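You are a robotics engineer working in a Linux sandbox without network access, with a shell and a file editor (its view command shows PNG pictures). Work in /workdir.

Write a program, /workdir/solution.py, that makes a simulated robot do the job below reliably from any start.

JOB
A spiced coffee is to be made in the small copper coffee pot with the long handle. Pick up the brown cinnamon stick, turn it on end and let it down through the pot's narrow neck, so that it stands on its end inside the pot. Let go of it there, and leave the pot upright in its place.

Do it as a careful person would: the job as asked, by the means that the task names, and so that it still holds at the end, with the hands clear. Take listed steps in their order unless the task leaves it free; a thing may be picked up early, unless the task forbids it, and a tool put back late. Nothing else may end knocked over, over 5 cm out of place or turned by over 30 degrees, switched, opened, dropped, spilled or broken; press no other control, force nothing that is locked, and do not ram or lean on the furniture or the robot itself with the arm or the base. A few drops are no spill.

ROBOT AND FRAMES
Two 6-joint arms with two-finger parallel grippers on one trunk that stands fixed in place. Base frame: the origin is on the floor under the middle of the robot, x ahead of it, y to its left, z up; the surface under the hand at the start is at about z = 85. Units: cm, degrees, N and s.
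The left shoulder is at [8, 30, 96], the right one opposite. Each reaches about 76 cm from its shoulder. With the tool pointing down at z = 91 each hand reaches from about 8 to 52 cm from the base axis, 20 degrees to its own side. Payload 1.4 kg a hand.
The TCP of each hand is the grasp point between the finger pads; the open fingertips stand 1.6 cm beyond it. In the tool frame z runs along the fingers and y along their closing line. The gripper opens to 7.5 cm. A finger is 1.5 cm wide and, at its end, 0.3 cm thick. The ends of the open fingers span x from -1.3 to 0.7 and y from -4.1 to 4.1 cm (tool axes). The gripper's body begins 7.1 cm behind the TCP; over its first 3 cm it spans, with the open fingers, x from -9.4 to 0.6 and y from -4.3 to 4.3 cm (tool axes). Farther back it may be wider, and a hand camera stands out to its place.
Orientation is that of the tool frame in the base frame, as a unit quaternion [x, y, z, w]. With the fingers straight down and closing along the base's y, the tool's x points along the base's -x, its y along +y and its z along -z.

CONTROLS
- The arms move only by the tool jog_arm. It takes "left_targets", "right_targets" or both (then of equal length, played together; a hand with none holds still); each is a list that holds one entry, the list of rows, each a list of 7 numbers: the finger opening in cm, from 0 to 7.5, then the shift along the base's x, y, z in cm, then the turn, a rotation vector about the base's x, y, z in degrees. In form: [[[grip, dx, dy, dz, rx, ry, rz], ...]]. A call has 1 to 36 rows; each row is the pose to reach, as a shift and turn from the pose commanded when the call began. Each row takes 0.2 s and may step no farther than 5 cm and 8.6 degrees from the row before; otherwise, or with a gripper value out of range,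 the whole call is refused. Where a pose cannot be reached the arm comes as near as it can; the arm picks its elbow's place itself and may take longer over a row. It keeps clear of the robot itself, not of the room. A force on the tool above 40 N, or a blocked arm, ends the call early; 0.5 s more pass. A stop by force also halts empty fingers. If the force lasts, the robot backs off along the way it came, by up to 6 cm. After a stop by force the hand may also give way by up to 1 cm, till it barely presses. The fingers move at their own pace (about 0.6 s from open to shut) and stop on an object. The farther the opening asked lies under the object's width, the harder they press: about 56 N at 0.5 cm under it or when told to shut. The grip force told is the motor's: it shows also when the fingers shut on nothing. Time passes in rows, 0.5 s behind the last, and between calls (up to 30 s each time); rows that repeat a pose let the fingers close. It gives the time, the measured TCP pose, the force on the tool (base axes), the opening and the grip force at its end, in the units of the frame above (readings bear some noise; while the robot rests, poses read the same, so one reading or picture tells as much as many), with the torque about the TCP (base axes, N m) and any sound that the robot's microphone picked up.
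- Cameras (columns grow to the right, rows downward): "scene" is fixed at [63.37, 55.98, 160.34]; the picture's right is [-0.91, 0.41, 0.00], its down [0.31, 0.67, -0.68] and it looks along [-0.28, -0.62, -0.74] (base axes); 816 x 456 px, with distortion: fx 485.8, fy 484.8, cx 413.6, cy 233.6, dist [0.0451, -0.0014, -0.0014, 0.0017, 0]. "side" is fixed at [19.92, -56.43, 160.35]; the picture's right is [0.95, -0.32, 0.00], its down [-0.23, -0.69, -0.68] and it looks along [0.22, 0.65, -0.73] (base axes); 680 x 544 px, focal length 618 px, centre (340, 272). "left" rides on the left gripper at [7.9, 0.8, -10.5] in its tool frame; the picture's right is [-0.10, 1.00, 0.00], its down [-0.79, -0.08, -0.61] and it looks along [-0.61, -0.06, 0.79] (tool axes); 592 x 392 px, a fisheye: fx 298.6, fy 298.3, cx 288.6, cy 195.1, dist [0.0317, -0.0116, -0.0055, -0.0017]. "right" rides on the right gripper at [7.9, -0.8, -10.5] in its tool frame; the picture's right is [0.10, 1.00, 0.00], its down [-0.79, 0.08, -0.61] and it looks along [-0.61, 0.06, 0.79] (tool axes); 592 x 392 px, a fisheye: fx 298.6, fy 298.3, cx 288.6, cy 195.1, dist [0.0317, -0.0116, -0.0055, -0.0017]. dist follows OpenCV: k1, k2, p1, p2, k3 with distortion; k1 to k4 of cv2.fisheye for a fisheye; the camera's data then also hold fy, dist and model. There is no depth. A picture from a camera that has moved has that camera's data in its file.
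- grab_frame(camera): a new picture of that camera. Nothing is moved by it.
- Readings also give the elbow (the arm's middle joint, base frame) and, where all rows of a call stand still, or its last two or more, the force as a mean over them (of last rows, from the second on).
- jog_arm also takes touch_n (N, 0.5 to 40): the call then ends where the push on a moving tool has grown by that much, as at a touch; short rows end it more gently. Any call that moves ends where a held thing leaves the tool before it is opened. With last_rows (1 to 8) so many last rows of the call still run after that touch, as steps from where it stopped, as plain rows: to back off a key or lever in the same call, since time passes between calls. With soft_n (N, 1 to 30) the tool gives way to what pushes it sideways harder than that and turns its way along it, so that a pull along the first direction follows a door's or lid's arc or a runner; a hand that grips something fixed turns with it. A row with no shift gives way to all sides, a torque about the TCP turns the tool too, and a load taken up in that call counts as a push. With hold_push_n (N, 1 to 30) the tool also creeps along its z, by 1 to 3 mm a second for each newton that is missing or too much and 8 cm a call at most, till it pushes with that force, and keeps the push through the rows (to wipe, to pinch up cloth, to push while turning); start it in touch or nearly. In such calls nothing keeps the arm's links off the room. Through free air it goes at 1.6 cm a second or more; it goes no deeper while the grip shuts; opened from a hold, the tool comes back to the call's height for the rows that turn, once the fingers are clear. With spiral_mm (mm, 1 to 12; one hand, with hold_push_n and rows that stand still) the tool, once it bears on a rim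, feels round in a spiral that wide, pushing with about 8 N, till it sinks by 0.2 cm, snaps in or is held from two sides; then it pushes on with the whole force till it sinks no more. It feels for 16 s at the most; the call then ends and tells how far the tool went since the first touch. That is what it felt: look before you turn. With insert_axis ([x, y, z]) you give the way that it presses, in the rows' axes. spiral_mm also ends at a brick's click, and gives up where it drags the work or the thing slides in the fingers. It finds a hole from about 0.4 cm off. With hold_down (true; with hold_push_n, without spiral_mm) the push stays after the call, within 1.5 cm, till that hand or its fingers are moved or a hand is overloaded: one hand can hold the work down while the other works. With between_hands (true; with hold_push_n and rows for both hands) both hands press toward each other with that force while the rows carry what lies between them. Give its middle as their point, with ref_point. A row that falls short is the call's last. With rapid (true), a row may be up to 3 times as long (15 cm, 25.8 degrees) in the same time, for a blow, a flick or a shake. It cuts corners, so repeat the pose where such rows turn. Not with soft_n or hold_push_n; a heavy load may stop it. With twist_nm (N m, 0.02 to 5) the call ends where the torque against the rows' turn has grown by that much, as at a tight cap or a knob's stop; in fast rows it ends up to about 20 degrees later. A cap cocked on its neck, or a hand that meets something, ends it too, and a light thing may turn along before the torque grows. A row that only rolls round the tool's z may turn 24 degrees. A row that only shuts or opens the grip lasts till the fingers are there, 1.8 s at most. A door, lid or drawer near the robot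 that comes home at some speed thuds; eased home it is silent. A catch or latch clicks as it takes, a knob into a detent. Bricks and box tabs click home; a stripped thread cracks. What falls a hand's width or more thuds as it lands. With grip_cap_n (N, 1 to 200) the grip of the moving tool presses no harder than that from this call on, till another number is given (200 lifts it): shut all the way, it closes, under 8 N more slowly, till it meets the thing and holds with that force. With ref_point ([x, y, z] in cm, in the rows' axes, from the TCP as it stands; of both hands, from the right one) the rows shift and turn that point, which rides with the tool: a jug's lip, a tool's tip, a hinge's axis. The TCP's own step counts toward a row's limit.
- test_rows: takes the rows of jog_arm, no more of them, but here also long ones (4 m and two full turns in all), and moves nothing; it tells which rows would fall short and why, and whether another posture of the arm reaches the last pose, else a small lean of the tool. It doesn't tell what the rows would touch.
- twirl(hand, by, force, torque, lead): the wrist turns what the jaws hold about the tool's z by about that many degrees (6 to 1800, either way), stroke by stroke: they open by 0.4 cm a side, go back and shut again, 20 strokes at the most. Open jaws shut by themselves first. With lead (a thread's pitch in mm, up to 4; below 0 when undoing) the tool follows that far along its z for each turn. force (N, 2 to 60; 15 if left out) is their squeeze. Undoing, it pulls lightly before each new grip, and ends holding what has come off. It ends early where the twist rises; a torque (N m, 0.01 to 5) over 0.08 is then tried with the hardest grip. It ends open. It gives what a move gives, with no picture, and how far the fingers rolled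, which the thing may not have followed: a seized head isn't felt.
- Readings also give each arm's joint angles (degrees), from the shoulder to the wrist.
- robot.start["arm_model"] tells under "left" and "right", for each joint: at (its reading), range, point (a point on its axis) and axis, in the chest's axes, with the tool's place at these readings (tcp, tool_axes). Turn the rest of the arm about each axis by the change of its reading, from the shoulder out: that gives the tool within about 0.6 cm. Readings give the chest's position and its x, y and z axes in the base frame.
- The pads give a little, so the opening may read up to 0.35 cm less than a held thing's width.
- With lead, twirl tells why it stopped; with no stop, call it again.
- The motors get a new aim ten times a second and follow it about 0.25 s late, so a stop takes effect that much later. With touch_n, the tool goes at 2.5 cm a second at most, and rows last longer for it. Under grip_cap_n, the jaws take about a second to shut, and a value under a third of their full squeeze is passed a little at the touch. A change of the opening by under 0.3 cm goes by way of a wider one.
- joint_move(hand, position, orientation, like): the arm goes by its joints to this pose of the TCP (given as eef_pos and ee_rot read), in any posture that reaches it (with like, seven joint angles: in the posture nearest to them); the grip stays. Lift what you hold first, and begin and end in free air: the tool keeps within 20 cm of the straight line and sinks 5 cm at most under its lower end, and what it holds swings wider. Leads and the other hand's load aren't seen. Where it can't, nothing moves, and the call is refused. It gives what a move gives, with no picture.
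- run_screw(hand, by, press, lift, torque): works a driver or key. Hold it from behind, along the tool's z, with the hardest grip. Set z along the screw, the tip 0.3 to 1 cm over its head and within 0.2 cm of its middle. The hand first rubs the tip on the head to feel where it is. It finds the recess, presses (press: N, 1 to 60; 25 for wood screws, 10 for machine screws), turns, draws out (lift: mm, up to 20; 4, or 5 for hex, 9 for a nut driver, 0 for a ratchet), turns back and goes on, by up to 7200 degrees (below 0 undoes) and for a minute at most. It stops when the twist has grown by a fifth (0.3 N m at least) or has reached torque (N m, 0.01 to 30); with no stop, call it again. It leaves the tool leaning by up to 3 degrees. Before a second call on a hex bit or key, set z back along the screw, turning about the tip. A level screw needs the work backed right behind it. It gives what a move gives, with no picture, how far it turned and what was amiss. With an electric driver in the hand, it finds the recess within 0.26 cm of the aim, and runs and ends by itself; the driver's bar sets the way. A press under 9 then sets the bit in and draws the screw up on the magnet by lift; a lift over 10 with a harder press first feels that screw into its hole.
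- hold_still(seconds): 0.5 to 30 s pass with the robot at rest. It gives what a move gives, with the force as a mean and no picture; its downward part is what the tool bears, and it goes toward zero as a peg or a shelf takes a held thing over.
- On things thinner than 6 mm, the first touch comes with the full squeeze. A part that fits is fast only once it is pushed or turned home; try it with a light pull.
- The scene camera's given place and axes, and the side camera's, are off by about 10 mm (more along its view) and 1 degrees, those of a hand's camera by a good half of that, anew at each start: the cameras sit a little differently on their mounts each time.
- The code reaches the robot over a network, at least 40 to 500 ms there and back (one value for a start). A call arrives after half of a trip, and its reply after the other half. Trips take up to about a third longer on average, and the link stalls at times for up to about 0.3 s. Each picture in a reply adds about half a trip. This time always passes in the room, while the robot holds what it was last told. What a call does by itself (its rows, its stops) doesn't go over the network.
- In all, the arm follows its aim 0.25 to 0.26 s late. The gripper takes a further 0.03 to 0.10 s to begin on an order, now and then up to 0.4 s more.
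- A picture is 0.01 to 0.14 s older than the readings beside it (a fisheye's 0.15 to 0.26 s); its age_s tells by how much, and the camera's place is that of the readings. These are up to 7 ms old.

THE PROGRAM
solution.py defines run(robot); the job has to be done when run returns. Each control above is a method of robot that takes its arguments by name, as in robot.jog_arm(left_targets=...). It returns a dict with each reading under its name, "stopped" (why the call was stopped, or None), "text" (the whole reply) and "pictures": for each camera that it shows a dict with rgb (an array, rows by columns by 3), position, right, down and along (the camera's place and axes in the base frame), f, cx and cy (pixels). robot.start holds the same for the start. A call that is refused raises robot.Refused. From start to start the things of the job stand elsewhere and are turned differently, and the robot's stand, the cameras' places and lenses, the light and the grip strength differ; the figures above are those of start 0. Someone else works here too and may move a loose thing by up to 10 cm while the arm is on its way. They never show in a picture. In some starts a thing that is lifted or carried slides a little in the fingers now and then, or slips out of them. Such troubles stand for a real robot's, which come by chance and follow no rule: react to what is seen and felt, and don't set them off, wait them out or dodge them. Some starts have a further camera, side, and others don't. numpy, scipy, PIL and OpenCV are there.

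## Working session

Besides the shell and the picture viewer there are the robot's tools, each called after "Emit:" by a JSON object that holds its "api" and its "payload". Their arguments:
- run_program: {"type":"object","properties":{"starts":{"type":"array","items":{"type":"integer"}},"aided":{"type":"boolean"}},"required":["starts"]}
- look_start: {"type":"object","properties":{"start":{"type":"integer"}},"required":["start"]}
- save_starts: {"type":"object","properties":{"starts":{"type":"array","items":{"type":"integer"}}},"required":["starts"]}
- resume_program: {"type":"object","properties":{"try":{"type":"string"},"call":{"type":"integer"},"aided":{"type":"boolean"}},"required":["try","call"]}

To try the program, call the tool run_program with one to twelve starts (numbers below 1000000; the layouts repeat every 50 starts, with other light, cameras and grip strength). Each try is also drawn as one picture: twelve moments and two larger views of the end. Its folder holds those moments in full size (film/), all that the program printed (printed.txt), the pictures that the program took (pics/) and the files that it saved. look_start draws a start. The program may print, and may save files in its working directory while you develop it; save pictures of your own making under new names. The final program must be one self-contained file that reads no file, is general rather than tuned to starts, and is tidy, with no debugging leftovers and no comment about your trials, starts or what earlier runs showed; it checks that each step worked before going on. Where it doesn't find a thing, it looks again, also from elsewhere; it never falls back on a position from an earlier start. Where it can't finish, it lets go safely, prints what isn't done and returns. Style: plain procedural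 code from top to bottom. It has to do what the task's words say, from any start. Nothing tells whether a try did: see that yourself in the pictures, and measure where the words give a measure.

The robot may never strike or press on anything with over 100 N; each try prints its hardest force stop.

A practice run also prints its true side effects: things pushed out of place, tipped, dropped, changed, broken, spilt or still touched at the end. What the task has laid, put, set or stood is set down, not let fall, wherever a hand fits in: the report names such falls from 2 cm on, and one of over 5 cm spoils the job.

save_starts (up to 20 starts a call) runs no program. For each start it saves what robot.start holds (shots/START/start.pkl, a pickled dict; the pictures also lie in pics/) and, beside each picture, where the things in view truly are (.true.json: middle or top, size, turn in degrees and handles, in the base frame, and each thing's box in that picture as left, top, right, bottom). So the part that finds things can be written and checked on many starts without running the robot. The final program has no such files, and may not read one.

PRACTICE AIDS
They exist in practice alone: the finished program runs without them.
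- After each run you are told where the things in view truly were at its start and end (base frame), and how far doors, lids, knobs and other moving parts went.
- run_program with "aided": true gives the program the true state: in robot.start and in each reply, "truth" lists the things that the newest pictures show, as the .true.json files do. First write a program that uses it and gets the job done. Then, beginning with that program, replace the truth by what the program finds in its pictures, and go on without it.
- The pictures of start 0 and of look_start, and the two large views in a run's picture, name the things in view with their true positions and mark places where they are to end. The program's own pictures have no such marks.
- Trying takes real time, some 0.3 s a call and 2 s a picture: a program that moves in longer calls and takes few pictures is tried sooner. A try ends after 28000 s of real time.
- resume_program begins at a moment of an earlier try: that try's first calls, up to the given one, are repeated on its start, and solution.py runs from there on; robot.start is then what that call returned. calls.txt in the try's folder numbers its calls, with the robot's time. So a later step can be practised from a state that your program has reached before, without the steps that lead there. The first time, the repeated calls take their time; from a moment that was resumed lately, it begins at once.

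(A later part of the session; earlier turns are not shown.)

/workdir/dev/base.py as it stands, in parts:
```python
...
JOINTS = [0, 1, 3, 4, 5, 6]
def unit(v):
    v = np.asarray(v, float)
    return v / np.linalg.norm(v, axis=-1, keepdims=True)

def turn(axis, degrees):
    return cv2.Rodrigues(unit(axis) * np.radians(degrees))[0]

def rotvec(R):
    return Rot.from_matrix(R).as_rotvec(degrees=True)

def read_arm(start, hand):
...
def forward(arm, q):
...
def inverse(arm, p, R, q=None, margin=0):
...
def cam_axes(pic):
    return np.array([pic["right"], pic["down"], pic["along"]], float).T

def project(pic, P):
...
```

View /workdir/pics/hand.png

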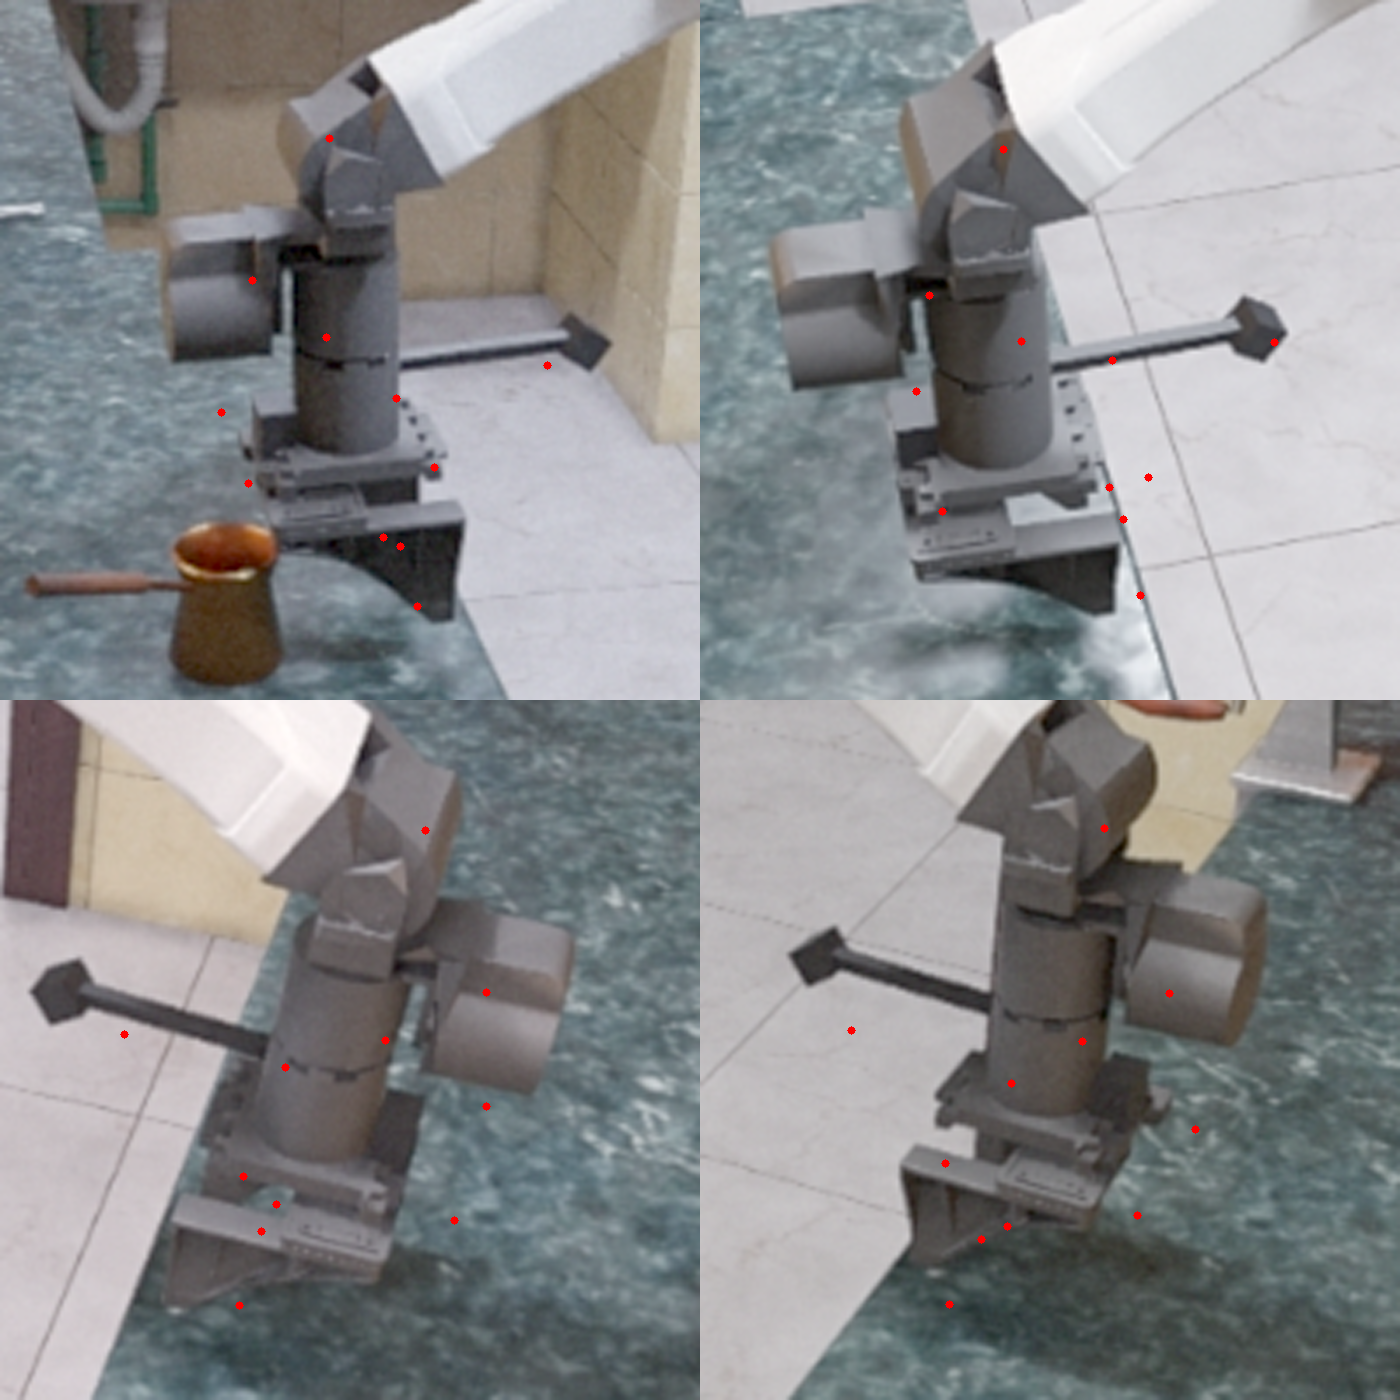

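```bash
cd /workdir; cat > dev/ex_common.py <<'E'
import pickle
LOG=[]
S={}
D=np.diag([-1.,1,-1])
def pose(hand):
    r=S['last']; return np.array(r[hand+'_eef_pos']),Rot.from_quat(r[hand+'_ee_rot']).as_matrix()
def note(r,tag):
    if 'left_eef_pos' in r: S['last']=r
    LOG.append((tag,r)); pickle.dump(LOG,open('log.pkl','wb'))
def go(robot,hand,p,R,grip,tag='',step=3.0,**kw):
    p0,R0=pose(hand)
    dp=np.asarray(p,float)-p0; rv=rotvec(R@R0.T)
    n=int(max(1,np.ceil(max(np.linalg.norm(dp)/step,np.linalg.norm(rv)/7))))
    rows=[[grip,*(dp*k/n),*(rv*k/n)] for k in range(1,n+1)]
    rows+=rows[-1:]*2
    r=robot.jog_arm(**{hand+'_targets':[np.array(rows).tolist()]},**kw)
    note(r,tag)
    p1,R1=pose(hand)
    print(tag,hand,'t',r['time'],'err',(p1-p).round(2),rotvec(R1@R.T).round(1),'F',r[hand+'_force'],'w',r[hand+'_width'],'q',r[hand+'_joint angles'],r['stopped'],list(r['pictures']))
    return r
def snap(robot,cam,tag):
    r=robot.grab_frame(camera=cam); note(r,tag); return r
def facing(yaw,pitch,roll=0):
    return turn([0,0,1],yaw)@turn([0,1,0],-pitch)@turn([0,0,1],roll)@D
E
cat dev/base.py dev/ex_common.py > solution.py; cat >> solution.py <<'E'
def run(robot):
    note(robot.start,'start')
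    for h,s in (('left',1),('right',-1)):
        r=go(robot,h,[40,30*s,105],D,7.5,'up')
    print(r['text'],r.keys())
    for h,s in (('left',1),('right',-1)):
        go(robot,h,[42,20*s,112],facing(-15*s,10),7.5,'look')
        r=snap(robot,h,'look')
    print(r['text'],r.keys())
    snap(robot,'scene','look')
    for g in (3,0):
        go(robot,'left',[42,20,112],facing(-15,10),g,'g%d'%g)
        snap(robot,'left','g%d'%g)
    go(robot,'left',[45,20,104],facing(-15,10,-60),1.2,'side view')
    snap(robot,'left','side view')
    y=32
    go(robot,'right',[50.3,-1.8,110],facing(y,58),1.2,'over')
    for z in (104,100,97):
        go(robot,'right',[50.3,-1.8,z],facing(y,58),1.2,'over%d'%z) if z>101 else go(robot,'right',[50.3,-1.8,104],facing(y,z-60),1.2,'over%d'%z)
        snap(robot,'right','over');snap(robot,'left','over')
    snap(robot,'scene','over')
E
```

```text
(no output)
```

Emit:
{"api": "run_program", "payload": {"starts": [0], "aided": true}}

```text
start 0: the program ran to its end; ended at 30 s after 24 calls; force stops 0; side effects: none; picture: runs/003_start0/film.png
truly, at the start (base frame, cm): cinnamon stick middle [55.9, 21.4, 85.6], turned -71.0 degrees; copper coffee pot middle [48.0, -6.4, 90.4], turned -116.0 degrees; brass mortar middle [72.0, 30.0, 89.6], turned -180.0 degrees; coffee cup middle [69.2, -17.0, 87.5], turned -180.0 degrees; wick snuffer middle [71.5, -45.1, 86.2], turned 10.0 degrees; spirit burner middle [73.2, -37.0, 89.7], turned -90.0 degrees; brass pestle middle [74.7, 11.0, 86.7], turned -90.0 degrees; nut cracker middle [73.0, 55.0, 88.4], turned -90.0 degrees; cutlery chest second drawer middle [62.4, 13.3, 56.2], slid to 0.0 (shut 0.0, open 35.9)
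truly, at the end (base frame, cm): cinnamon stick middle [55.9, 21.4, 85.6], turned -71.0 degrees; copper coffee pot middle [48.0, -6.4, 90.4], turned -116.0 degrees; coffee cup middle [69.2, -17.0, 87.5], turned -180.0 degrees; brass pestle middle [74.7, 11.0, 86.7], turned -90.0 degrees; brass mortar middle [72.0, 30.0, 89.6], turned -180.0 degrees; brass weight middle [85.0, -3.0, 87.9], turned -90.0 degrees; brass weight middle [85.0, 2.5, 87.1], turned -90.0 degrees; brass weight middle [85.0, 8.0, 87.1], turned -90.0 degrees; brass weight middle [85.0, 13.5, 86.7], turned -90.0 degrees; brass weight middle [85.0, 19.0, 86.3], turned -90.0 degrees; spirit burner middle [73.2, -37.0, 89.7], turned -90.0 degrees
truly, parts that move: cutlery chest second drawer slides from 0 (shut) to 359 (open) mm: 0 at the start, 0 to 0 on the way, 0 at the end
ger_force: 0.0
left_joint angles: [0.2, 25.4, 0.0, 66.5, 87.6, 90.3, -0.3]
left_elbow: [19.3, 30.0, 119.9]
right_eef_pos: [39.89, -30.25, 100.82]
right_ee_rot: [-0.001, 1.0, -0.003, 0.004]
right_force: [-5.9, -1.1, -4.5]
right_ft_torque: [0.03, -0.09, 0.06]
right_width: 7.5
right_finger_force: 0.0
right_joint angles: [-0.2, 25.5, 0.0, 66.7, 87.3, 90.4, -0.3]
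right_elbow: [19.39, -30.01, 119.79]
right hand out of reach, approached as far as the arm can: row 5 (row 5: joint 4 at its end (1 is at the shoulder); short by 1.5 cm and 0.0 degrees)
right joints allow a turn about the tool's z of: [120.0, -120.0]
chest position: [-0.01, 0.0, 95.99]
chest axes: [[1.0, 0.0, 0.0], [0.0, 1.0, 0.0], [0.0, 0.0, 1.0]] dict_keys(['stopped', 'text', 'time', 'left_eef_pos', 'left_ee_rot', 'left_force', 'left_ft_torque', 'left_width', 'left_finger_force', 'left_joint angles', 'left_elbow', 'right_eef_pos', 'right_ee_rot', 'right_force', 'right_ft_torque', 'right_width', 'right_finger_force', 'right_joint angles', 'right_elbow', 'right hand out of reach, approached as far as the arm can', "right joints allow a turn about the tool's z of", 'chest position', 'chest axes', 'truth', 'pictures'])
look left t 4.9 err [ -2.1    9.67 -10.83] [ 1.6  9.1 14.1] F [-2.7, 1.3, -2.7] w 7.5 q [0.7, 25.4, 0.0, 66.0, 87.8, 90.3, -0.2] None []
look right t 6.7 err [ -1.97  -9.73 -10.82] [ -1.5   8.9 -14.2] F [-1.1, -1.0, -1.8] w 7.5 q [0.6, 25.5, 0.0, 65.8, 87.7, 90.2, -0.2] None []
taken dict_keys(['stopped', 'text', 'taken', 'truth', 'pictures'])
g3 left t 9.7 err [ -1.98   8.94 -10.55] [ 1.5  8.4 13.1] F [3.7, 0.3, 1.3] w 3.04 q [1.9, 25.2, 0.0, 65.4, 87.9, 90.2, 0.0] None []
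g0 left t 11.4 err [ -2.02   8.72 -10.44] [ 1.3  8.5 12.8] F [-0.7, -1.2, -2.3] w 0.0 q [2.2, 25.2, 0.0, 65.2, 88.1, 90.0, 0.0] None []
side view left t 15.6 err [-0.22  0.17  0.61] [-0.9 -0.5  0.1] F [-4.9, 3.1, -3.0] w 1.2 q [19.5, 28.1, 0.0, 53.8, 87.4, 90.1, -55.4] None []
over right t 19.7 err [-0.47  0.01  0.7 ] [0.7 0.  0.1] F [-2.3, -1.2, -0.3] w 1.22 q [32.8, 16.4, 0.0, 74.2, 31.1, 90.3, 0.9] None []
over104 right t 21.6 err [0.27 0.17 0.06] [-0.  -0.3  0. ] F [-0.3, -1.1, 1.2] w 1.22 q [32.6, 16.5, 0.0, 89.1, 16.1, 90.6, 0.2] None []
over100 right t 24.8 err [ 0.14  0.05 -0.2 ] [ 0.  -0.7  0.3] F [-3.7, -1.8, -1.7] w 1.22 q [32.6, 31.9, 0.0, 56.9, 50.5, 90.4, 0.0] None []
over97 right t 27.6 err [ 0.01 -0.01 -0.16] [-0.2  0.1  0.1] F [-4.0, -3.0, -2.9] w 1.22 q [32.6, 37.2, 0.0, 46.5, 59.6, 90.4, 0.2] None []
```

```bash
cd /workdir; ls runs/003_start0 runs/003_start0/pics; head -5 runs/003_start0/printed.txt; cat > dev/mont.py <<'E'
import sys,cv2,numpy as np
def mont(ims,out,cols=3,size=None):
    ims=[cv2.imread(i) if isinstance(i,str) else i for i in ims]
    size=size or ims[0].shape[1::-1]
    ims=[cv2.resize(i,size,interpolation=cv2.INTER_AREA) for i in ims]
    while len(ims)%cols: ims.append(ims[0]*0)
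    cv2.imwrite(out,np.vstack([np.hstack(ims[j:j+cols]) for j in range(0,len(ims),cols)]))
if __name__=='__main__':
    ims=[]
    for f in sys.argv[4:]:
        im=cv2.imread(f); cv2.putText(im,f.split('/')[-1][:-4],(5,20),0,.7,(0,255,255),2); ims.append(im)
    w=int(sys.argv[3])
    mont(ims,sys.argv[1],int(sys.argv[2]),(w,int(w*ims[0].shape[0]/ims[0].shape[1])))
E
python3 dev/mont.py pics/a.png 3 592 $(ls runs/003_start0/pics/*.png | grep -v -e scene -e side -e /000_)
```

```text
runs/003_start0:
calls.txt
film
film.png
log.pkl
pics
printed.txt
solution.py

runs/003_start0/pics:
000_left.json
000_left.png
000_right.json
000_right.png
000_scene.json
000_scene.png
000_side.json
000_side.png
004_left.json
004_left.png
007_right.json
007_right.png
008_scene.json
008_scene.png
010_left.json
010_left.png
012_left.json
012_left.png
015_left.json
015_left.png
019_right.json
019_right.png
020_left.json
020_left.png
022_right.json
022_right.png
023_left.json
023_left.png
026_right.json
026_right.png
027_left.json
027_left.png
028_scene.json
028_scene.png
up left t 1.8 err [-0.16  0.01 -4.05] [ 0.2 -0.6 -0.5] F [-2.5, 0.4, -1.8] w 7.5 q [0.2, 25.4, 0.0, 66.5, 87.6, 90.3, -0.3] None []
up right t 3.7 err [-0.11 -0.25 -4.18] [-0.3 -0.5  0.1] F [-5.9, -1.1, -4.5] w 7.5 q [-0.2, 25.5, 0.0, 66.7, 87.3, 90.4, -0.3] None []
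time: 3.7
left_eef_pos: [39.85, 30.02, 100.95]
left_ee_rot: [0.004, 1.0, 0.002, 0.005]
```

View /workdir/pics/a.png

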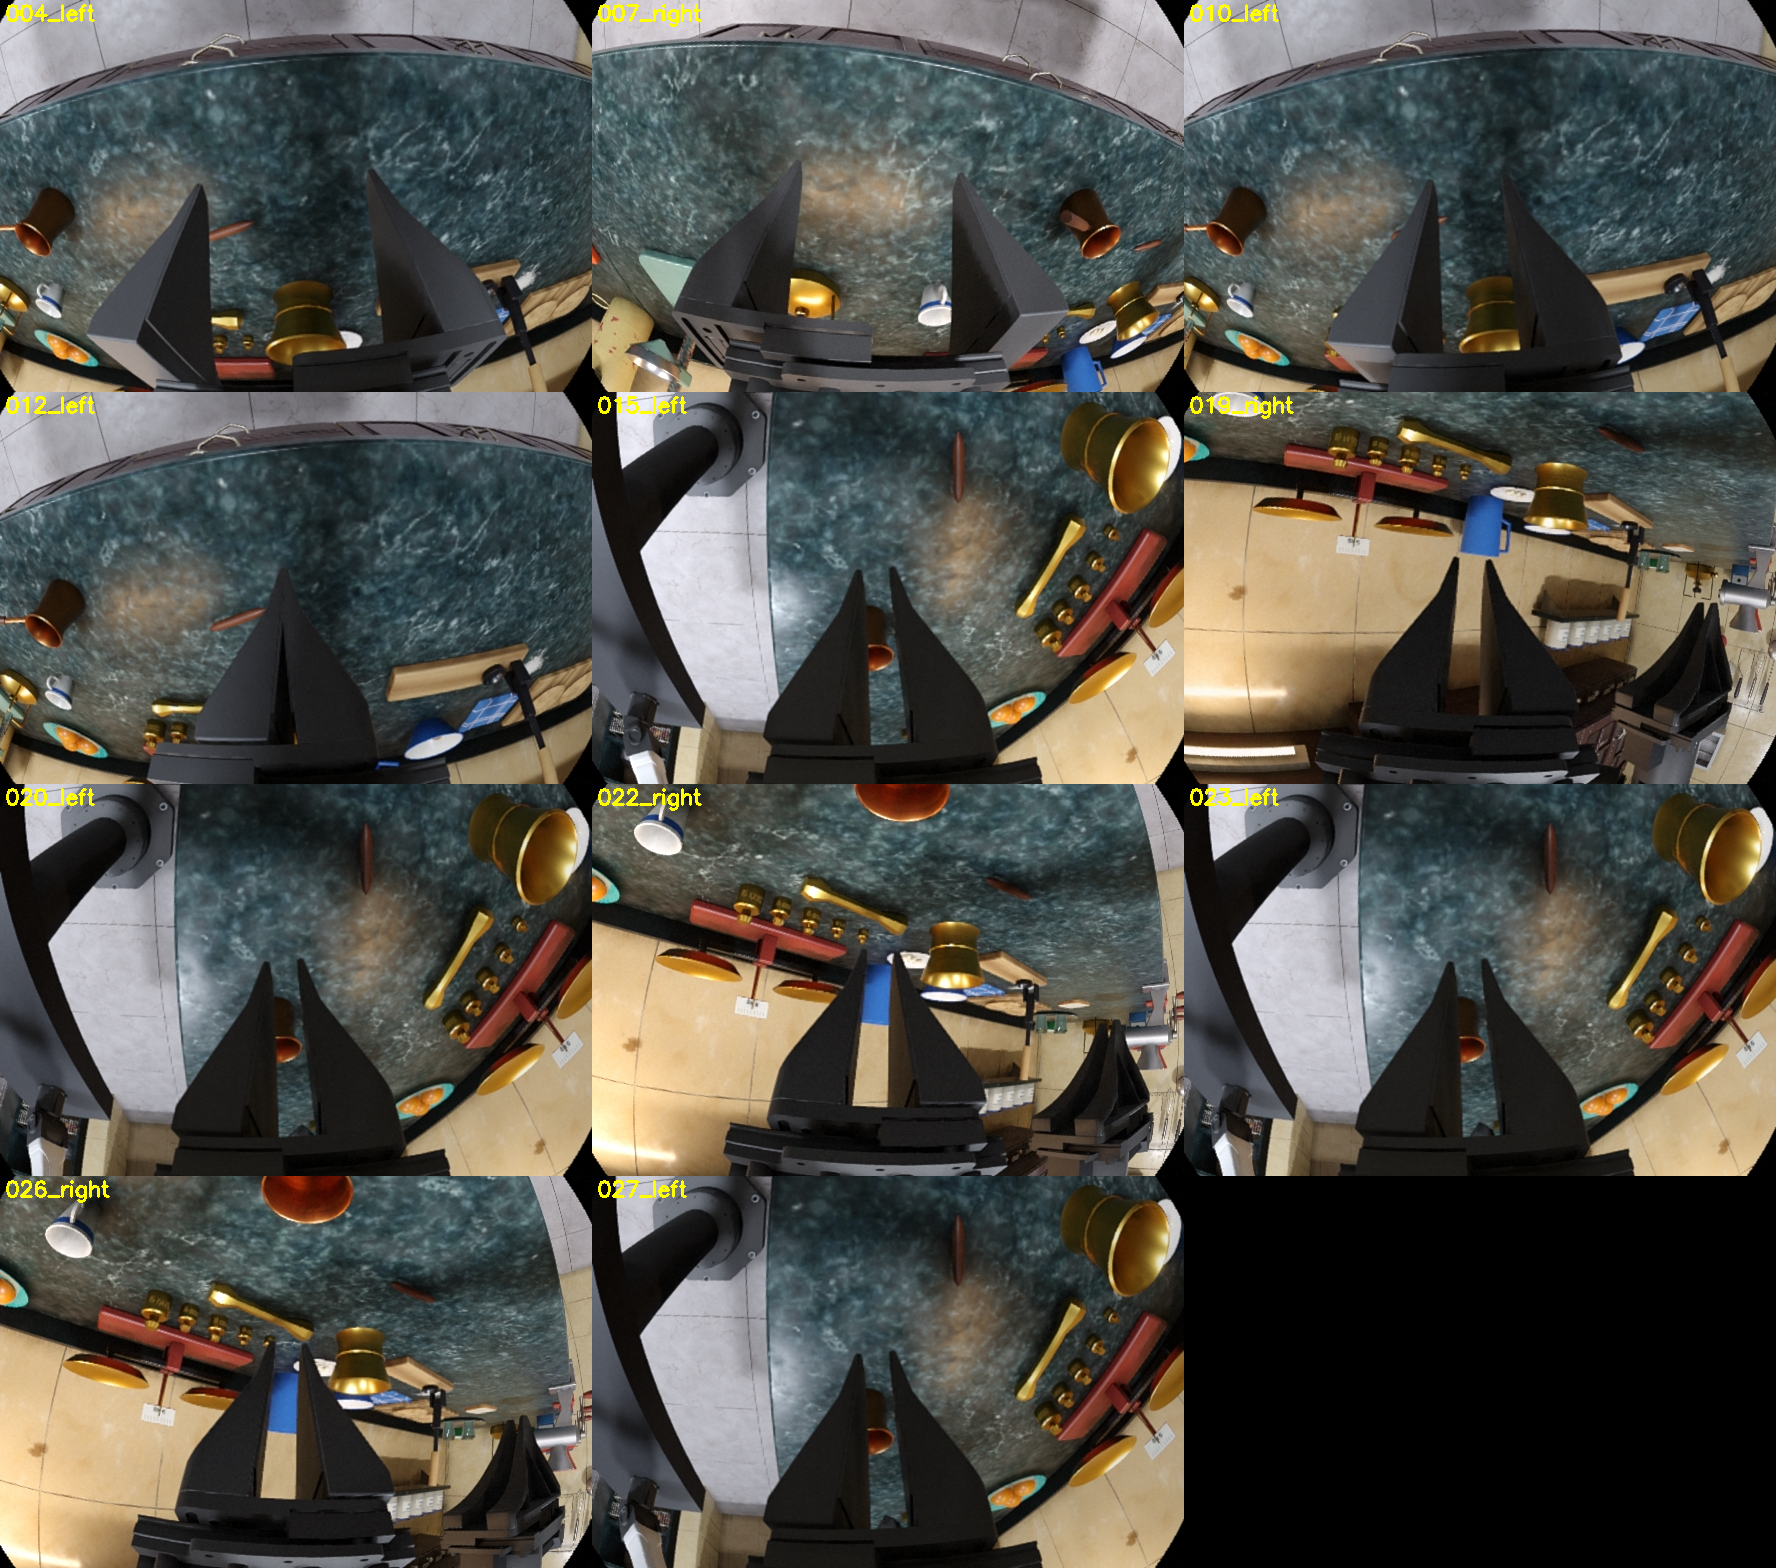

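```bash
cd /workdir; cat > dev/t1.py <<'E'
import sys; sys.path.insert(0,'dev')
from base import *
from mont import mont
import pickle,time
from scipy.optimize import least_squares
L=pickle.load(open('runs/003_start0/log.pkl','rb'))
pics=[(t+' '+c,p) for t,r in L for c,p in r['pictures'].items()]
print([(i,t) for i,(t,p) in enumerate(pics)])
RES=.125
xs=np.arange(34,84,RES);ys=np.arange(-50,50,RES)
X,Y=np.meshgrid(xs,ys,indexing='ij');G=np.stack([X,Y,X*0+85],-1)
def top(p):
    u=project(p,G).reshape(*X.shape,2).astype(np.float32)
    return cv2.remap(p['rgb'],u,None,cv2.INTER_LINEAR)
mont([top(pics[i][1])[...,::-1] for i in (6,3,4,5,9,13)],'pics/a.png',2)
E
python3 dev/t1.py
```

```text
[(0, 'start scene'), (1, 'start right'), (2, 'start left'), (3, 'start side'), (4, 'look left'), (5, 'look right'), (6, 'look scene'), (7, 'g3 left'), (8, 'g0 left'), (9, 'side view left'), (10, 'over right'), (11, 'over left'), (12, 'over right'), (13, 'over left'), (14, 'over right'), (15, 'over left'), (16, 'over scene')]
```

View /workdir/pics/a.png

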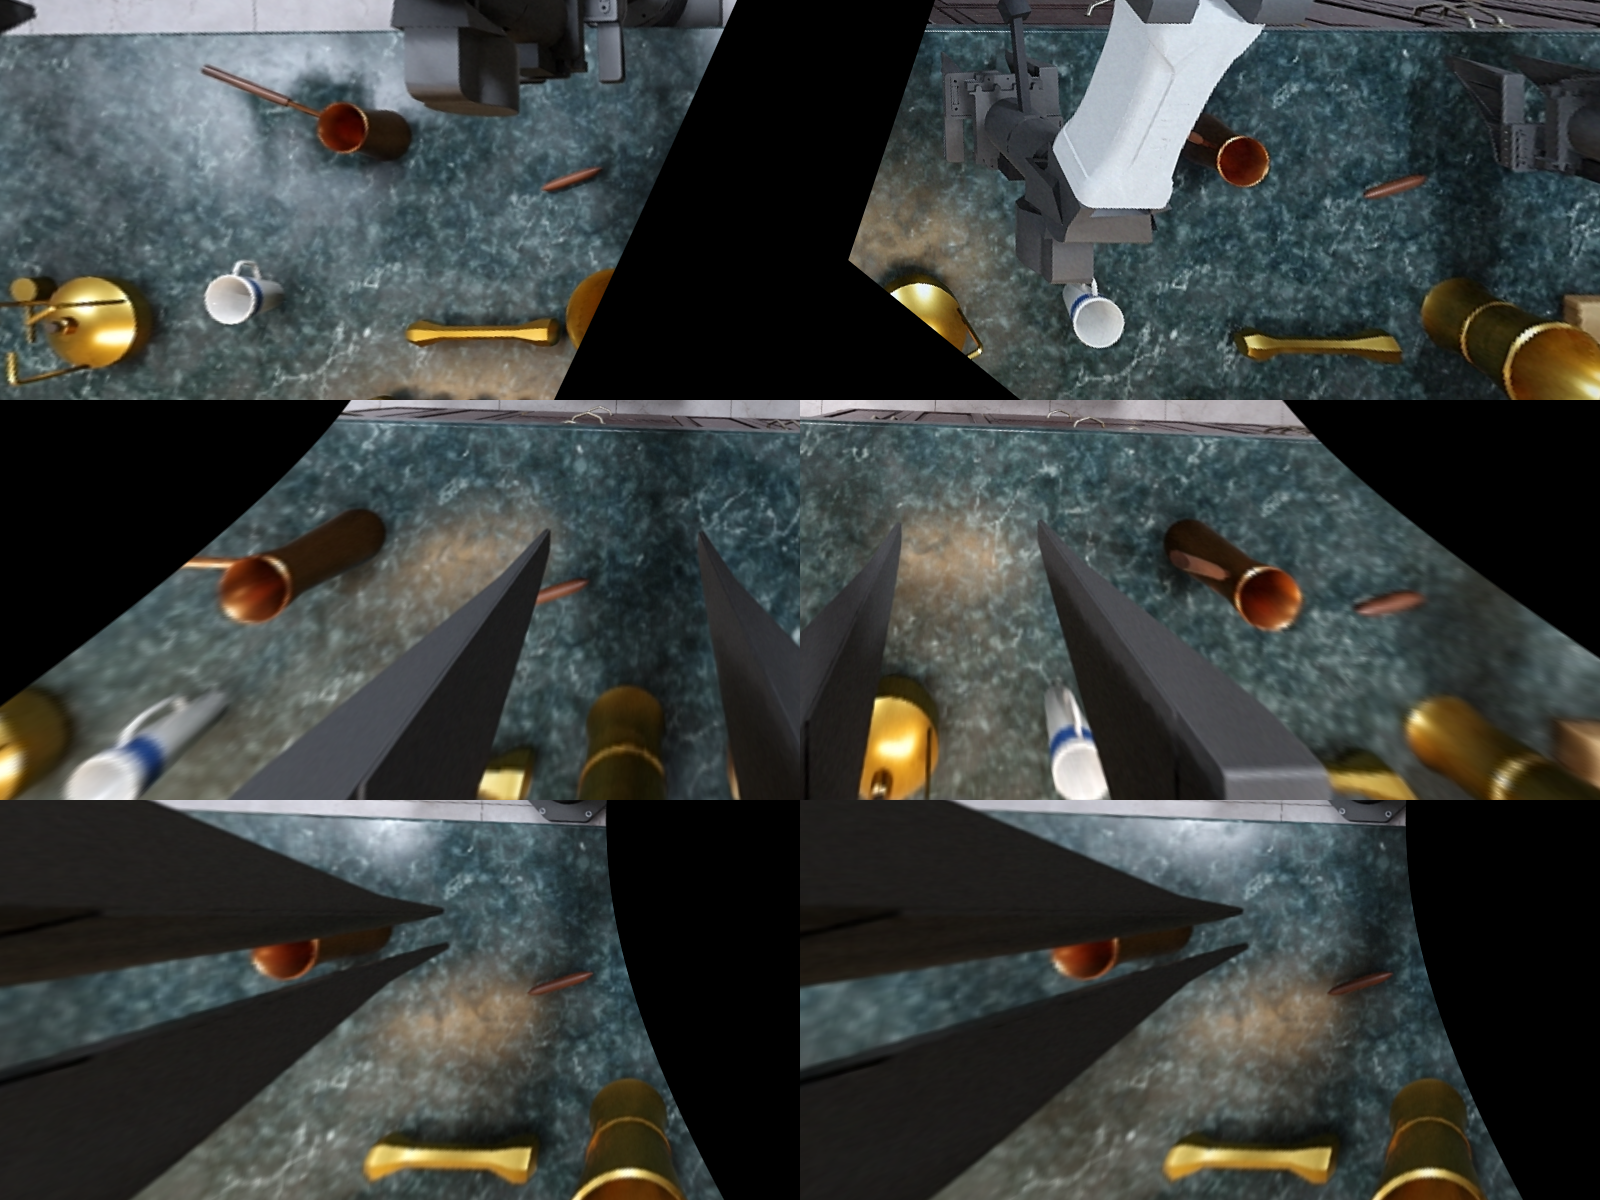

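```bash
cd /workdir; cat > dev/loc.py <<'E'
from scipy.optimize import least_squares
TABLE = 85.0
CELL = 0.125
CORNER = np.array([28.0, -60.0])
GRID = np.dstack([*np.meshgrid(CORNER[0] + CELL * np.arange(496), CORNER[1] + CELL * np.arange(928), indexing="ij"), np.full((496, 928), TABLE)])

def lens(pic, c):
    k = np.asarray(pic.get("dist", np.zeros(5)), float)
    if pic.get("model") == "fisheye":
        r = np.hypot(c[..., 0], c[..., 1]) + 1e-9
        t = np.minimum(np.arctan2(r, c[..., 2]), 1.35)
        t2 = t * t
        u = c[..., :2] * (t * (1 + t2 * (k[0] + t2 * (k[1] + t2 * (k[2] + t2 * k[3])))) / r)[..., None]
    else:
        x, y = np.moveaxis(np.clip(c[..., :2] / np.maximum(c[..., 2:], 1e-3), -1.3, 1.3), -1, 0)
        r2 = x * x + y * y
        g = 1 + r2 * (k[0] + r2 * (k[1] + r2 * k[4]))
        u = np.stack([x * g + 2 * k[2] * x * y + k[3] * (r2 + 2 * x * x),
                      y * g + 2 * k[3] * x * y + k[2] * (r2 + 2 * y * y)], -1)
    return u * [pic["f"], pic.get("fy", pic["f"])] + [pic["cx"], pic["cy"]]

def project(pic, P):
    return lens(pic, (np.asarray(P, float) - pic["at"]) @ pic["axes"])

def on_plane(pic, d, z=TABLE):
    return pic["at"] + d * (z - pic["at"][2]) / np.minimum(d[..., 2:], -1e-3)

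def view(p):
    p=dict(p); p['at']=np.array(p['position'],float); p['axes']=Rot.from_matrix(cam_axes(p)).as_matrix()
    p['read']=(p['at'],p['axes'])
    return p

def from_above(pic, z=TABLE):
    u = project(pic, GRID[1::4, 1::4] + [CELL / 2, CELL / 2, z - TABLE]).astype(np.float32)
    u = cv2.resize(u, GRID.shape[1::-1], interpolation=cv2.INTER_LINEAR)
    a, b = np.gradient(u, axis=0), np.gradient(u, axis=1)
    area = np.abs(a[..., 0] * b[..., 1] - a[..., 1] * b[..., 0])
    detail = area / np.sqrt((a * a + b * b).sum(-1) - area + 1e-9)
    rgb = pic["rgb"].astype(np.float32)
    top = cv2.remap(rgb, u, None, cv2.INTER_LINEAR)
    soft = cv2.remap(cv2.GaussianBlur(rgb, (0, 0), 1.2), u, None, cv2.INTER_LINEAR)
    top = np.where(detail[..., None] > 1.6, soft, top)
    h, w = rgb.shape[:2]
    seen = (u[..., 0] > 2) & (u[..., 0] < w - 3) & (u[..., 1] > 2) & (u[..., 1] < h - 3)
    return top, detail * seen

def pattern(pic):
    top, detail = from_above(pic)
    r, g, b = np.moveaxis(cv2.GaussianBlur(top, (0, 0), 1.5) + 4, -1, 0)
    grey = cv2.GaussianBlur(np.log(top[..., 1:].mean(-1) + 8), (0, 0), 0.8)
    stone = (detail > 0.2) & (r < 1.02 * g) & (b > 0.75 * g) & (b < 1.5 * g)
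    stone = cv2.morphologyEx(stone.astype(np.float32), cv2.MORPH_CLOSE, np.ones((3, 3)))
    stone = cv2.erode(stone, np.ones((5, 5)))
    mean = lambda a, s: cv2.GaussianBlur(a * stone, (0, 0), s) / (cv2.GaussianBlur(stone, (0, 0), s) + 1e-3)
    fine = grey - mean(grey, 3)
    return stone * fine / np.sqrt(mean(fine * fine, 4) + 0.02 ** 2), stone * np.minimum(detail, 1.2)

def match(a, b, reach, half=14, most=260):
    full = cv2.blur(((a[1] > 0) & (b[1] > 0)).astype(np.float32), (2 * half, 2 * half))
    m = half + 1
    spots = np.argwhere(full[m:-m:half, m:-m:half] > 0.8) * half + m
    if len(spots) > most:
        spots = spots[np.argsort(-a[1][tuple(spots.T)] * np.random.default_rng(0).random(len(spots)))[:most]]
    pairs = []
    for i, j in spots:
        i0, j0 = max(i - half - reach, 0), max(j - half - reach, 0)
        s = cv2.matchTemplate(b[0][i0:i + half + reach + 1, j0:j + half + reach + 1], a[0][i - half:i + half + 1, j - half:j + half + 1], cv2.TM_CCORR_NORMED)
        _, best, _, (v, u) = cv2.minMaxLoc(s)
        if best > 0.5 and 0 < u < s.shape[0] - 1 and 0 < v < s.shape[1] - 1:
            du = (s[u + 1, v] - s[u - 1, v]) / (4 * best - 2 * s[u + 1, v] - 2 * s[u - 1, v] + 1e-6)
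            dv = (s[u, v + 1] - s[u, v - 1]) / (4 * best - 2 * s[u, v + 1] - 2 * s[u, v - 1] + 1e-6)
            pairs.append([[i, j, 0], [i0 + half + u + du, j0 + half + v + dv, 0]])
    pairs = np.reshape(pairs, (-1, 2, 3)) * CELL + [*CORNER, TABLE]
    if len(pairs) < 10:
        return pairs[:0]
    H, good = cv2.findHomography(pairs[:, 0, :2], pairs[:, 1, :2], cv2.RANSAC, 0.2)
    if H is None or good.sum() < 10:
        return pairs[:0]
    return pairs[good.ravel() > 0]

def adjust(pics, links):
    """links: (i, j or None, pairs)"""
    own = lambda i, P: unit((P - pics[i]["at"]) @ pics[i]["axes"])
    links = [(i, j, own(i, p[:, 0]), p[:, 1] if j is None else own(j, p[:, 1])) for i, j, p in links]
    spread = np.array([[0.8] * 3 + [0.05] * 3 if p.get("model") == "fisheye" else [1.2] * 3 + [0.015] * 3 for p in pics])
    def misfit(x):
        for p, d in zip(pics, x.reshape(-1, 6) * spread):
            p["at"], p["axes"] = p["read"][0] + d[:3], cv2.Rodrigues(d[3:])[0] @ p["read"][1]
        out = [x]
        for i, j, a, b in links:
            d = on_plane(pics[i], a @ pics[i]["axes"].T) - (b if j is None else on_plane(pics[j], b @ pics[j]["axes"].T))
            out.append(d[:, :2].ravel() / 0.1)
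        return np.concatenate(out)
    fit = least_squares(misfit, np.zeros(6 * len(pics)), max_nfev=15)
    return misfit(fit.x)[6*len(pics):].std()*.1

def survey(pics):
    for reach in (44, 8):
        maps = [pattern(p) for p in pics]
        links = [(i, j, match(maps[i], maps[j], reach)) for i in range(len(pics)) for j in range(i)]
        print([(i,j,len(p)) for i,j,p in links], adjust(pics, links))
    maps = [pattern(p) for p in pics]
    weight = sum(w ** 2 for _, w in maps)
    return sum(m * w ** 2 for m, w in maps) / (weight + 1e-6), weight

def locate(pic, chart):
    for reach in (40, 8):
        pairs = match(pattern(pic), chart, reach)
        if len(pairs) < 10:
            return False
        e=adjust([pic], [(0, None, pairs)])
    return len(pairs),round(e,3)
E
cat > dev/t1.py <<'E'
import sys; sys.path.insert(0,'dev')
exec(open('dev/base.py').read()+open('dev/loc.py').read())
from mont import mont
import pickle,time
L=pickle.load(open('runs/003_start0/log.pkl','rb'))
pics=[view(p) for t,r in L for c,p in r['pictures'].items()]
t=time.process_time()
ch=survey([pics[i] for i in (6,3,4,5)])
print(time.process_time()-t)
for i,p in enumerate(pics):
    t=time.process_time()
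    ok=locate(p,ch)
    print(i,ok,(p['at']-p['read'][0]).round(2),rotvec(p['axes']@p['read'][1].T).round(2),round(time.process_time()-t,2))
E
python3 dev/t1.py
```

```text
[(1, 0, 125), (2, 0, 136), (2, 1, 140), (3, 0, 202), (3, 1, 115), (3, 2, 141)] 0.028721413517042944
[(1, 0, 119), (2, 0, 178), (2, 1, 158), (3, 0, 190), (3, 1, 132), (3, 2, 190)] 0.026383364537968215
1.4743148879999999
0 (222, np.float64(0.021)) [-1.25 -0.18 -0.66] [-0.35 -1.   -0.69] 0.2
1 (192, np.float64(0.021)) [ 0.23  0.16 -0.15] [-0.38  0.47  2.05] 0.19
2 (193, np.float64(0.018)) [ 0.46 -0.28 -0.97] [0.95 1.   1.59] 0.19
3 (223, np.float64(0.013)) [-0.14  0.28  0.13] [-0.95  0.14 -0.01] 0.19
4 (252, np.float64(0.007)) [ 0.43 -0.16 -1.06] [0.98 0.94 1.82] 0.19
5 (251, np.float64(0.012)) [ 0.2   0.12 -0.21] [-0.5   0.43  1.99] 0.19
6 (235, np.float64(0.017)) [-1.26 -0.18 -0.69] [-0.36 -1.   -0.69] 0.19
7 (227, np.float64(0.013)) [ 0.44 -0.19 -1.05] [0.97 1.06 1.82] 0.19
8 (220, np.float64(0.011)) [ 0.46 -0.16 -1.03] [1.02 1.01 1.83] 0.19
9 (189, np.float64(0.025)) [ 0.24  0.07 -1.18] [0.64 0.53 1.86] 0.19
10 (251, np.float64(0.026)) [ 0.4   0.03 -0.46] [-2.6  -0.48  0.88] 0.21
11 (188, np.float64(0.026)) [ 0.23  0.08 -1.19] [0.63 0.53 1.86] 0.2
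12 (259, np.float64(0.02)) [ 0.34  0.09 -0.42] [-2.33 -0.37  1.49] 0.2
13 (185, np.float64(0.027)) [ 0.23  0.06 -1.17] [0.66 0.53 1.86] 0.18
14 (260, np.float64(0.019)) [ 0.31  0.09 -0.42] [-2.25 -0.34  1.61] 0.19
15 (187, np.float64(0.022)) [ 0.23  0.05 -1.18] [0.65 0.52 1.85] 0.18
16 (236, np.float64(0.022)) [-1.21 -0.18 -0.67] [-0.35 -0.98 -0.71] 0.19
```

```bash
cd /workdir; cat >> dev/ex_common.py <<'E'
def joints(hand): return np.array(S['last'][hand+'_joint angles'])[JOINTS]
def swing(robot,hand,p,R,grip,tag=''):
    arm=read_arm(robot.start,hand); q0=joints(hand); q1=inverse(arm,np.array(p,float),R,None,3)
    if q1 is None: print('no ik',tag); return
    p0,R0=forward(arm,q0)[:2]
    for n in range(1,35):
        path=[forward(arm,q0+(q1-q0)*k/n)[:2] for k in range(n+1)]
        if all(np.linalg.norm(a[0]-b[0])<3.5 and np.linalg.norm(rotvec(a[1]@b[1].T))<7.5 for a,b in zip(path,path[1:])): break
    rows=[[grip,*(a-p0),*rotvec(b@R0.T)] for a,b in path[1:]]; rows+=rows[-1:]*2
    r=robot.jog_arm(**{hand+'_targets':[np.array(rows).tolist()]})
    note(r,tag)
    p1,R1=pose(hand)
    print(tag,hand,'t',r['time'],'err',(p1-p).round(2),rotvec(R1@R.T).round(1),'F',r[hand+'_force'],r['stopped'],[k for k in r if 'reach' in k])
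E
cat > dev/t2.py <<'E'
exec(open('dev/base.py').read()+open('dev/loc.py').read()+open('dev/ex_common.py').read())
s=pickle.load(open('shots/6/start.pkl','rb'))
for h,T,cands in (('left',[48,-2,93],[(p,y,pi,r) for p in ([42,11,97],[44,11,95],[54,11,97]) for y in (-50,-70,-90) for pi in (20,35,50) for r in (0,)]),
   ('right',[60.8,-24.4,90],[(p,y,pi,r) for p in ([54,-32,95],[60,-25,100],[55,-31,92]) for y in (5,) for pi in (0,20,35,50) for r in (0,)])):
  arm=read_arm(s,h); c=view(s['pictures'][h]); R0=Rot.from_quat(s[h+'_ee_rot']).as_matrix(); co=R0.T@(c['at']-s[h+'_eef_pos']); cR=R0.T@c['axes']
  for p,y,pi,r in cands:
    R=facing(y,pi,r); q=inverse(arm,np.array(p,float),R,None,3)
    c['at']=p+R@co;c['axes']=R@cR
    if q is not None: print(h,p,y,pi,r,c['at'].round(),project(c,T).round())
for i in range(0,30,3):
  s=pickle.load(open(f'shots/{i}/start.pkl','rb'))
  for h in ('left','right'):
    c=view(s['pictures'][h]); R0=Rot.from_quat(s[h+'_ee_rot']).as_matrix(); print(i,h,(R0.T@(c['at']-s[h+'_eef_pos'])).round(2),rotvec(R0.T@c['axes']).round(1),c['f'],c['cx'],c['cy'],c['rgb'].shape,c.get('model'))
E
python3 dev/t2.py
```

```text
left [42, 11, 97] -50 20 0 [ 35.  20. 104.] [260. 240.]
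left [42, 11, 97] -50 35 0 [ 35.  21. 101.] [258. 200.]
left [42, 11, 97] -50 50 0 [34. 22. 98.] [254. 160.]
left [42, 11, 97] -70 20 0 [ 39.  22. 104.] [314. 238.]
left [42, 11, 97] -70 35 0 [ 38.  23. 101.] [311. 197.]
left [42, 11, 97] -70 50 0 [38. 24. 98.] [308. 156.]
left [42, 11, 97] -90 20 0 [ 43.  22. 104.] [368. 228.]
left [42, 11, 97] -90 35 0 [ 43.  23. 101.] [364. 189.]
left [42, 11, 97] -90 50 0 [43. 24. 98.] [361. 149.]
left [44, 11, 95] -50 20 0 [ 37.  20. 102.] [240. 256.]
left [44, 11, 95] -50 35 0 [37. 21. 99.] [239. 219.]
left [44, 11, 95] -50 50 0 [36. 22. 96.] [236. 181.]
left [44, 11, 95] -70 20 0 [ 41.  22. 102.] [294. 258.]
left [44, 11, 95] -70 35 0 [40. 23. 99.] [292. 218.]
left [44, 11, 95] -70 50 0 [40. 24. 96.] [289. 178.]
left [44, 11, 95] -90 20 0 [ 45.  22. 102.] [349. 251.]
left [44, 11, 95] -90 35 0 [45. 23. 99.] [345. 212.]
left [44, 11, 95] -90 50 0 [45. 24. 96.] [342. 173.]
left [54, 11, 97] -50 35 0 [ 47.  21. 101.] [125. 181.]
left [54, 11, 97] -50 50 0 [46. 22. 98.] [119. 157.]
left [54, 11, 97] -70 35 0 [ 50.  23. 101.] [179. 194.]
left [54, 11, 97] -70 50 0 [50. 24. 98.] [174. 161.]
left [54, 11, 97] -90 50 0 [55. 24. 98.] [229. 161.]
right [54, -32, 95] 5 20 0 [ 43. -34. 102.] [372. 197.]
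right [54, -32, 95] 5 35 0 [ 42. -34.  99.] [375. 167.]
right [54, -32, 95] 5 50 0 [ 41. -34.  96.] [381. 137.]
right [60, -25, 100] 5 35 0 [ 48. -27. 104.] [305.  44.]
right [60, -25, 100] 5 50 0 [ 47. -27. 101.] [311.  13.]
right [55, -31, 92] 5 20 0 [ 44. -33.  99.] [369. 224.]
right [55, -31, 92] 5 35 0 [ 43. -33.  96.] [370. 199.]
right [55, -31, 92] 5 50 0 [ 42. -33.  93.] [373. 174.]
0 left [  7.85   0.8  -10.48] [-28.5 -31.4  91.9] 298.6 288.6 195.1 (392, 592, 3) fisheye
0 right [  7.91  -0.81 -10.51] [-30.6 -27.7  81.1] 298.6 288.6 195.1 (392, 592, 3) fisheye
3 left [  7.91   0.82 -10.47] [-28.4 -31.4  91.7] 298.6 288.6 195.1 (392, 592, 3) fisheye
3 right [  7.89  -0.78 -10.5 ] [-30.5 -27.8  81.1] 298.6 288.6 195.1 (392, 592, 3) fisheye
6 left [  7.93   0.73 -10.46] [-28.5 -31.3  91.8] 298.6 288.6 195.1 (392, 592, 3) fisheye
6 right [  7.94  -0.78 -10.49] [-30.6 -27.7  81.1] 298.6 288.6 195.1 (392, 592, 3) fisheye
9 left [  7.92   0.72 -10.44] [-28.6 -31.4  91.8] 298.6 288.6 195.1 (392, 592, 3) fisheye
9 right [  7.97  -0.78 -10.48] [-30.7 -27.8  81.1] 298.6 288.6 195.1 (392, 592, 3) fisheye
12 left [  7.95   0.75 -10.47] [-28.4 -31.3  91.8] 298.6 288.6 195.1 (392, 592, 3) fisheye
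12 right [  7.94  -0.8  -10.5 ] [-30.6 -27.5  81. ] 298.6 288.6 195.1 (392, 592, 3) fisheye
15 left [  7.93   0.85 -10.46] [-28.5 -31.3  91.8] 298.6 288.6 195.1 (392, 592, 3) fisheye
15 right [  7.92  -0.76 -10.52] [-30.6 -27.7  81.2] 298.6 288.6 195.1 (392, 592, 3) fisheye
18 left [  7.84   0.77 -10.49] [-28.4 -31.3  91.8] 298.6 288.6 195.1 (392, 592, 3) fisheye
18 right [  7.94  -0.78 -10.49] [-30.5 -27.7  81.2] 298.6 288.6 195.1 (392, 592, 3) fisheye
21 left [  7.96   0.73 -10.47] [-28.4 -31.4  91.7] 298.6 288.6 195.1 (392, 592, 3) fisheye
21 right [  7.96  -0.78 -10.48] [-30.7 -27.7  81.2] 298.6 288.6 195.1 (392, 592, 3) fisheye
24 left [  7.93   0.74 -10.43] [-28.3 -31.4  91.7] 298.6 288.6 195.1 (392, 592, 3) fisheye
24 right [  7.94  -0.75 -10.51] [-30.5 -27.8  81.1] 298.6 288.6 195.1 (392, 592, 3) fisheye
27 left [  8.     0.85 -10.44] [-28.5 -31.5  91.8] 298.6 288.6 195.1 (392, 592, 3) fisheye
27 right [  7.88  -0.75 -10.49] [-30.5 -27.7  81. ] 298.6 288.6 195.1 (392, 592, 3) fisheye
```

```bash
cd /workdir; cat dev/base.py dev/ex_common.py > solution.py; cat >> solution.py <<'E'
def run(robot):
    note(robot.start,'start')
    for h,s in (('left',1),('right',-1)):
        go(robot,h,[39,30*s,100],D,7.5,'up')
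        swing(robot,h,[42,22*s,116],facing(-35*s,30),7.5,'look')
    for c in ('left','right','scene'): snap(robot,c,'look')
    swing(robot,'right',[55,-28,103],facing(5,25),7.5);snap(robot,'right','pot')
    swing(robot,'right',[52,-26,97],facing(5,35),7.5);snap(robot,'right','pot')
    swing(robot,'right',[52,-26,93],facing(5,55),7.5);snap(robot,'right','pot')
    swing(robot,'right',[46,-20,103],facing(15,25),7.5)
    swing(robot,'right',[43,-3,92],facing(0,0),1.2)
    swing(robot,'left',[46,11,99],facing(-80,40),7.5)
    swing(robot,'left',[46,11,95],facing(-80,50),7.5);snap(robot,'left','hand');snap(robot,'right','hand')
    swing(robot,'left',[52,10,96],facing(-100,55),7.5);snap(robot,'left','hand')
    swing(robot,'left',[38,9,96],facing(-45,45),7.5);snap(robot,'left','hand');snap(robot,'scene','hand')
E
```

```text
(no output)
```

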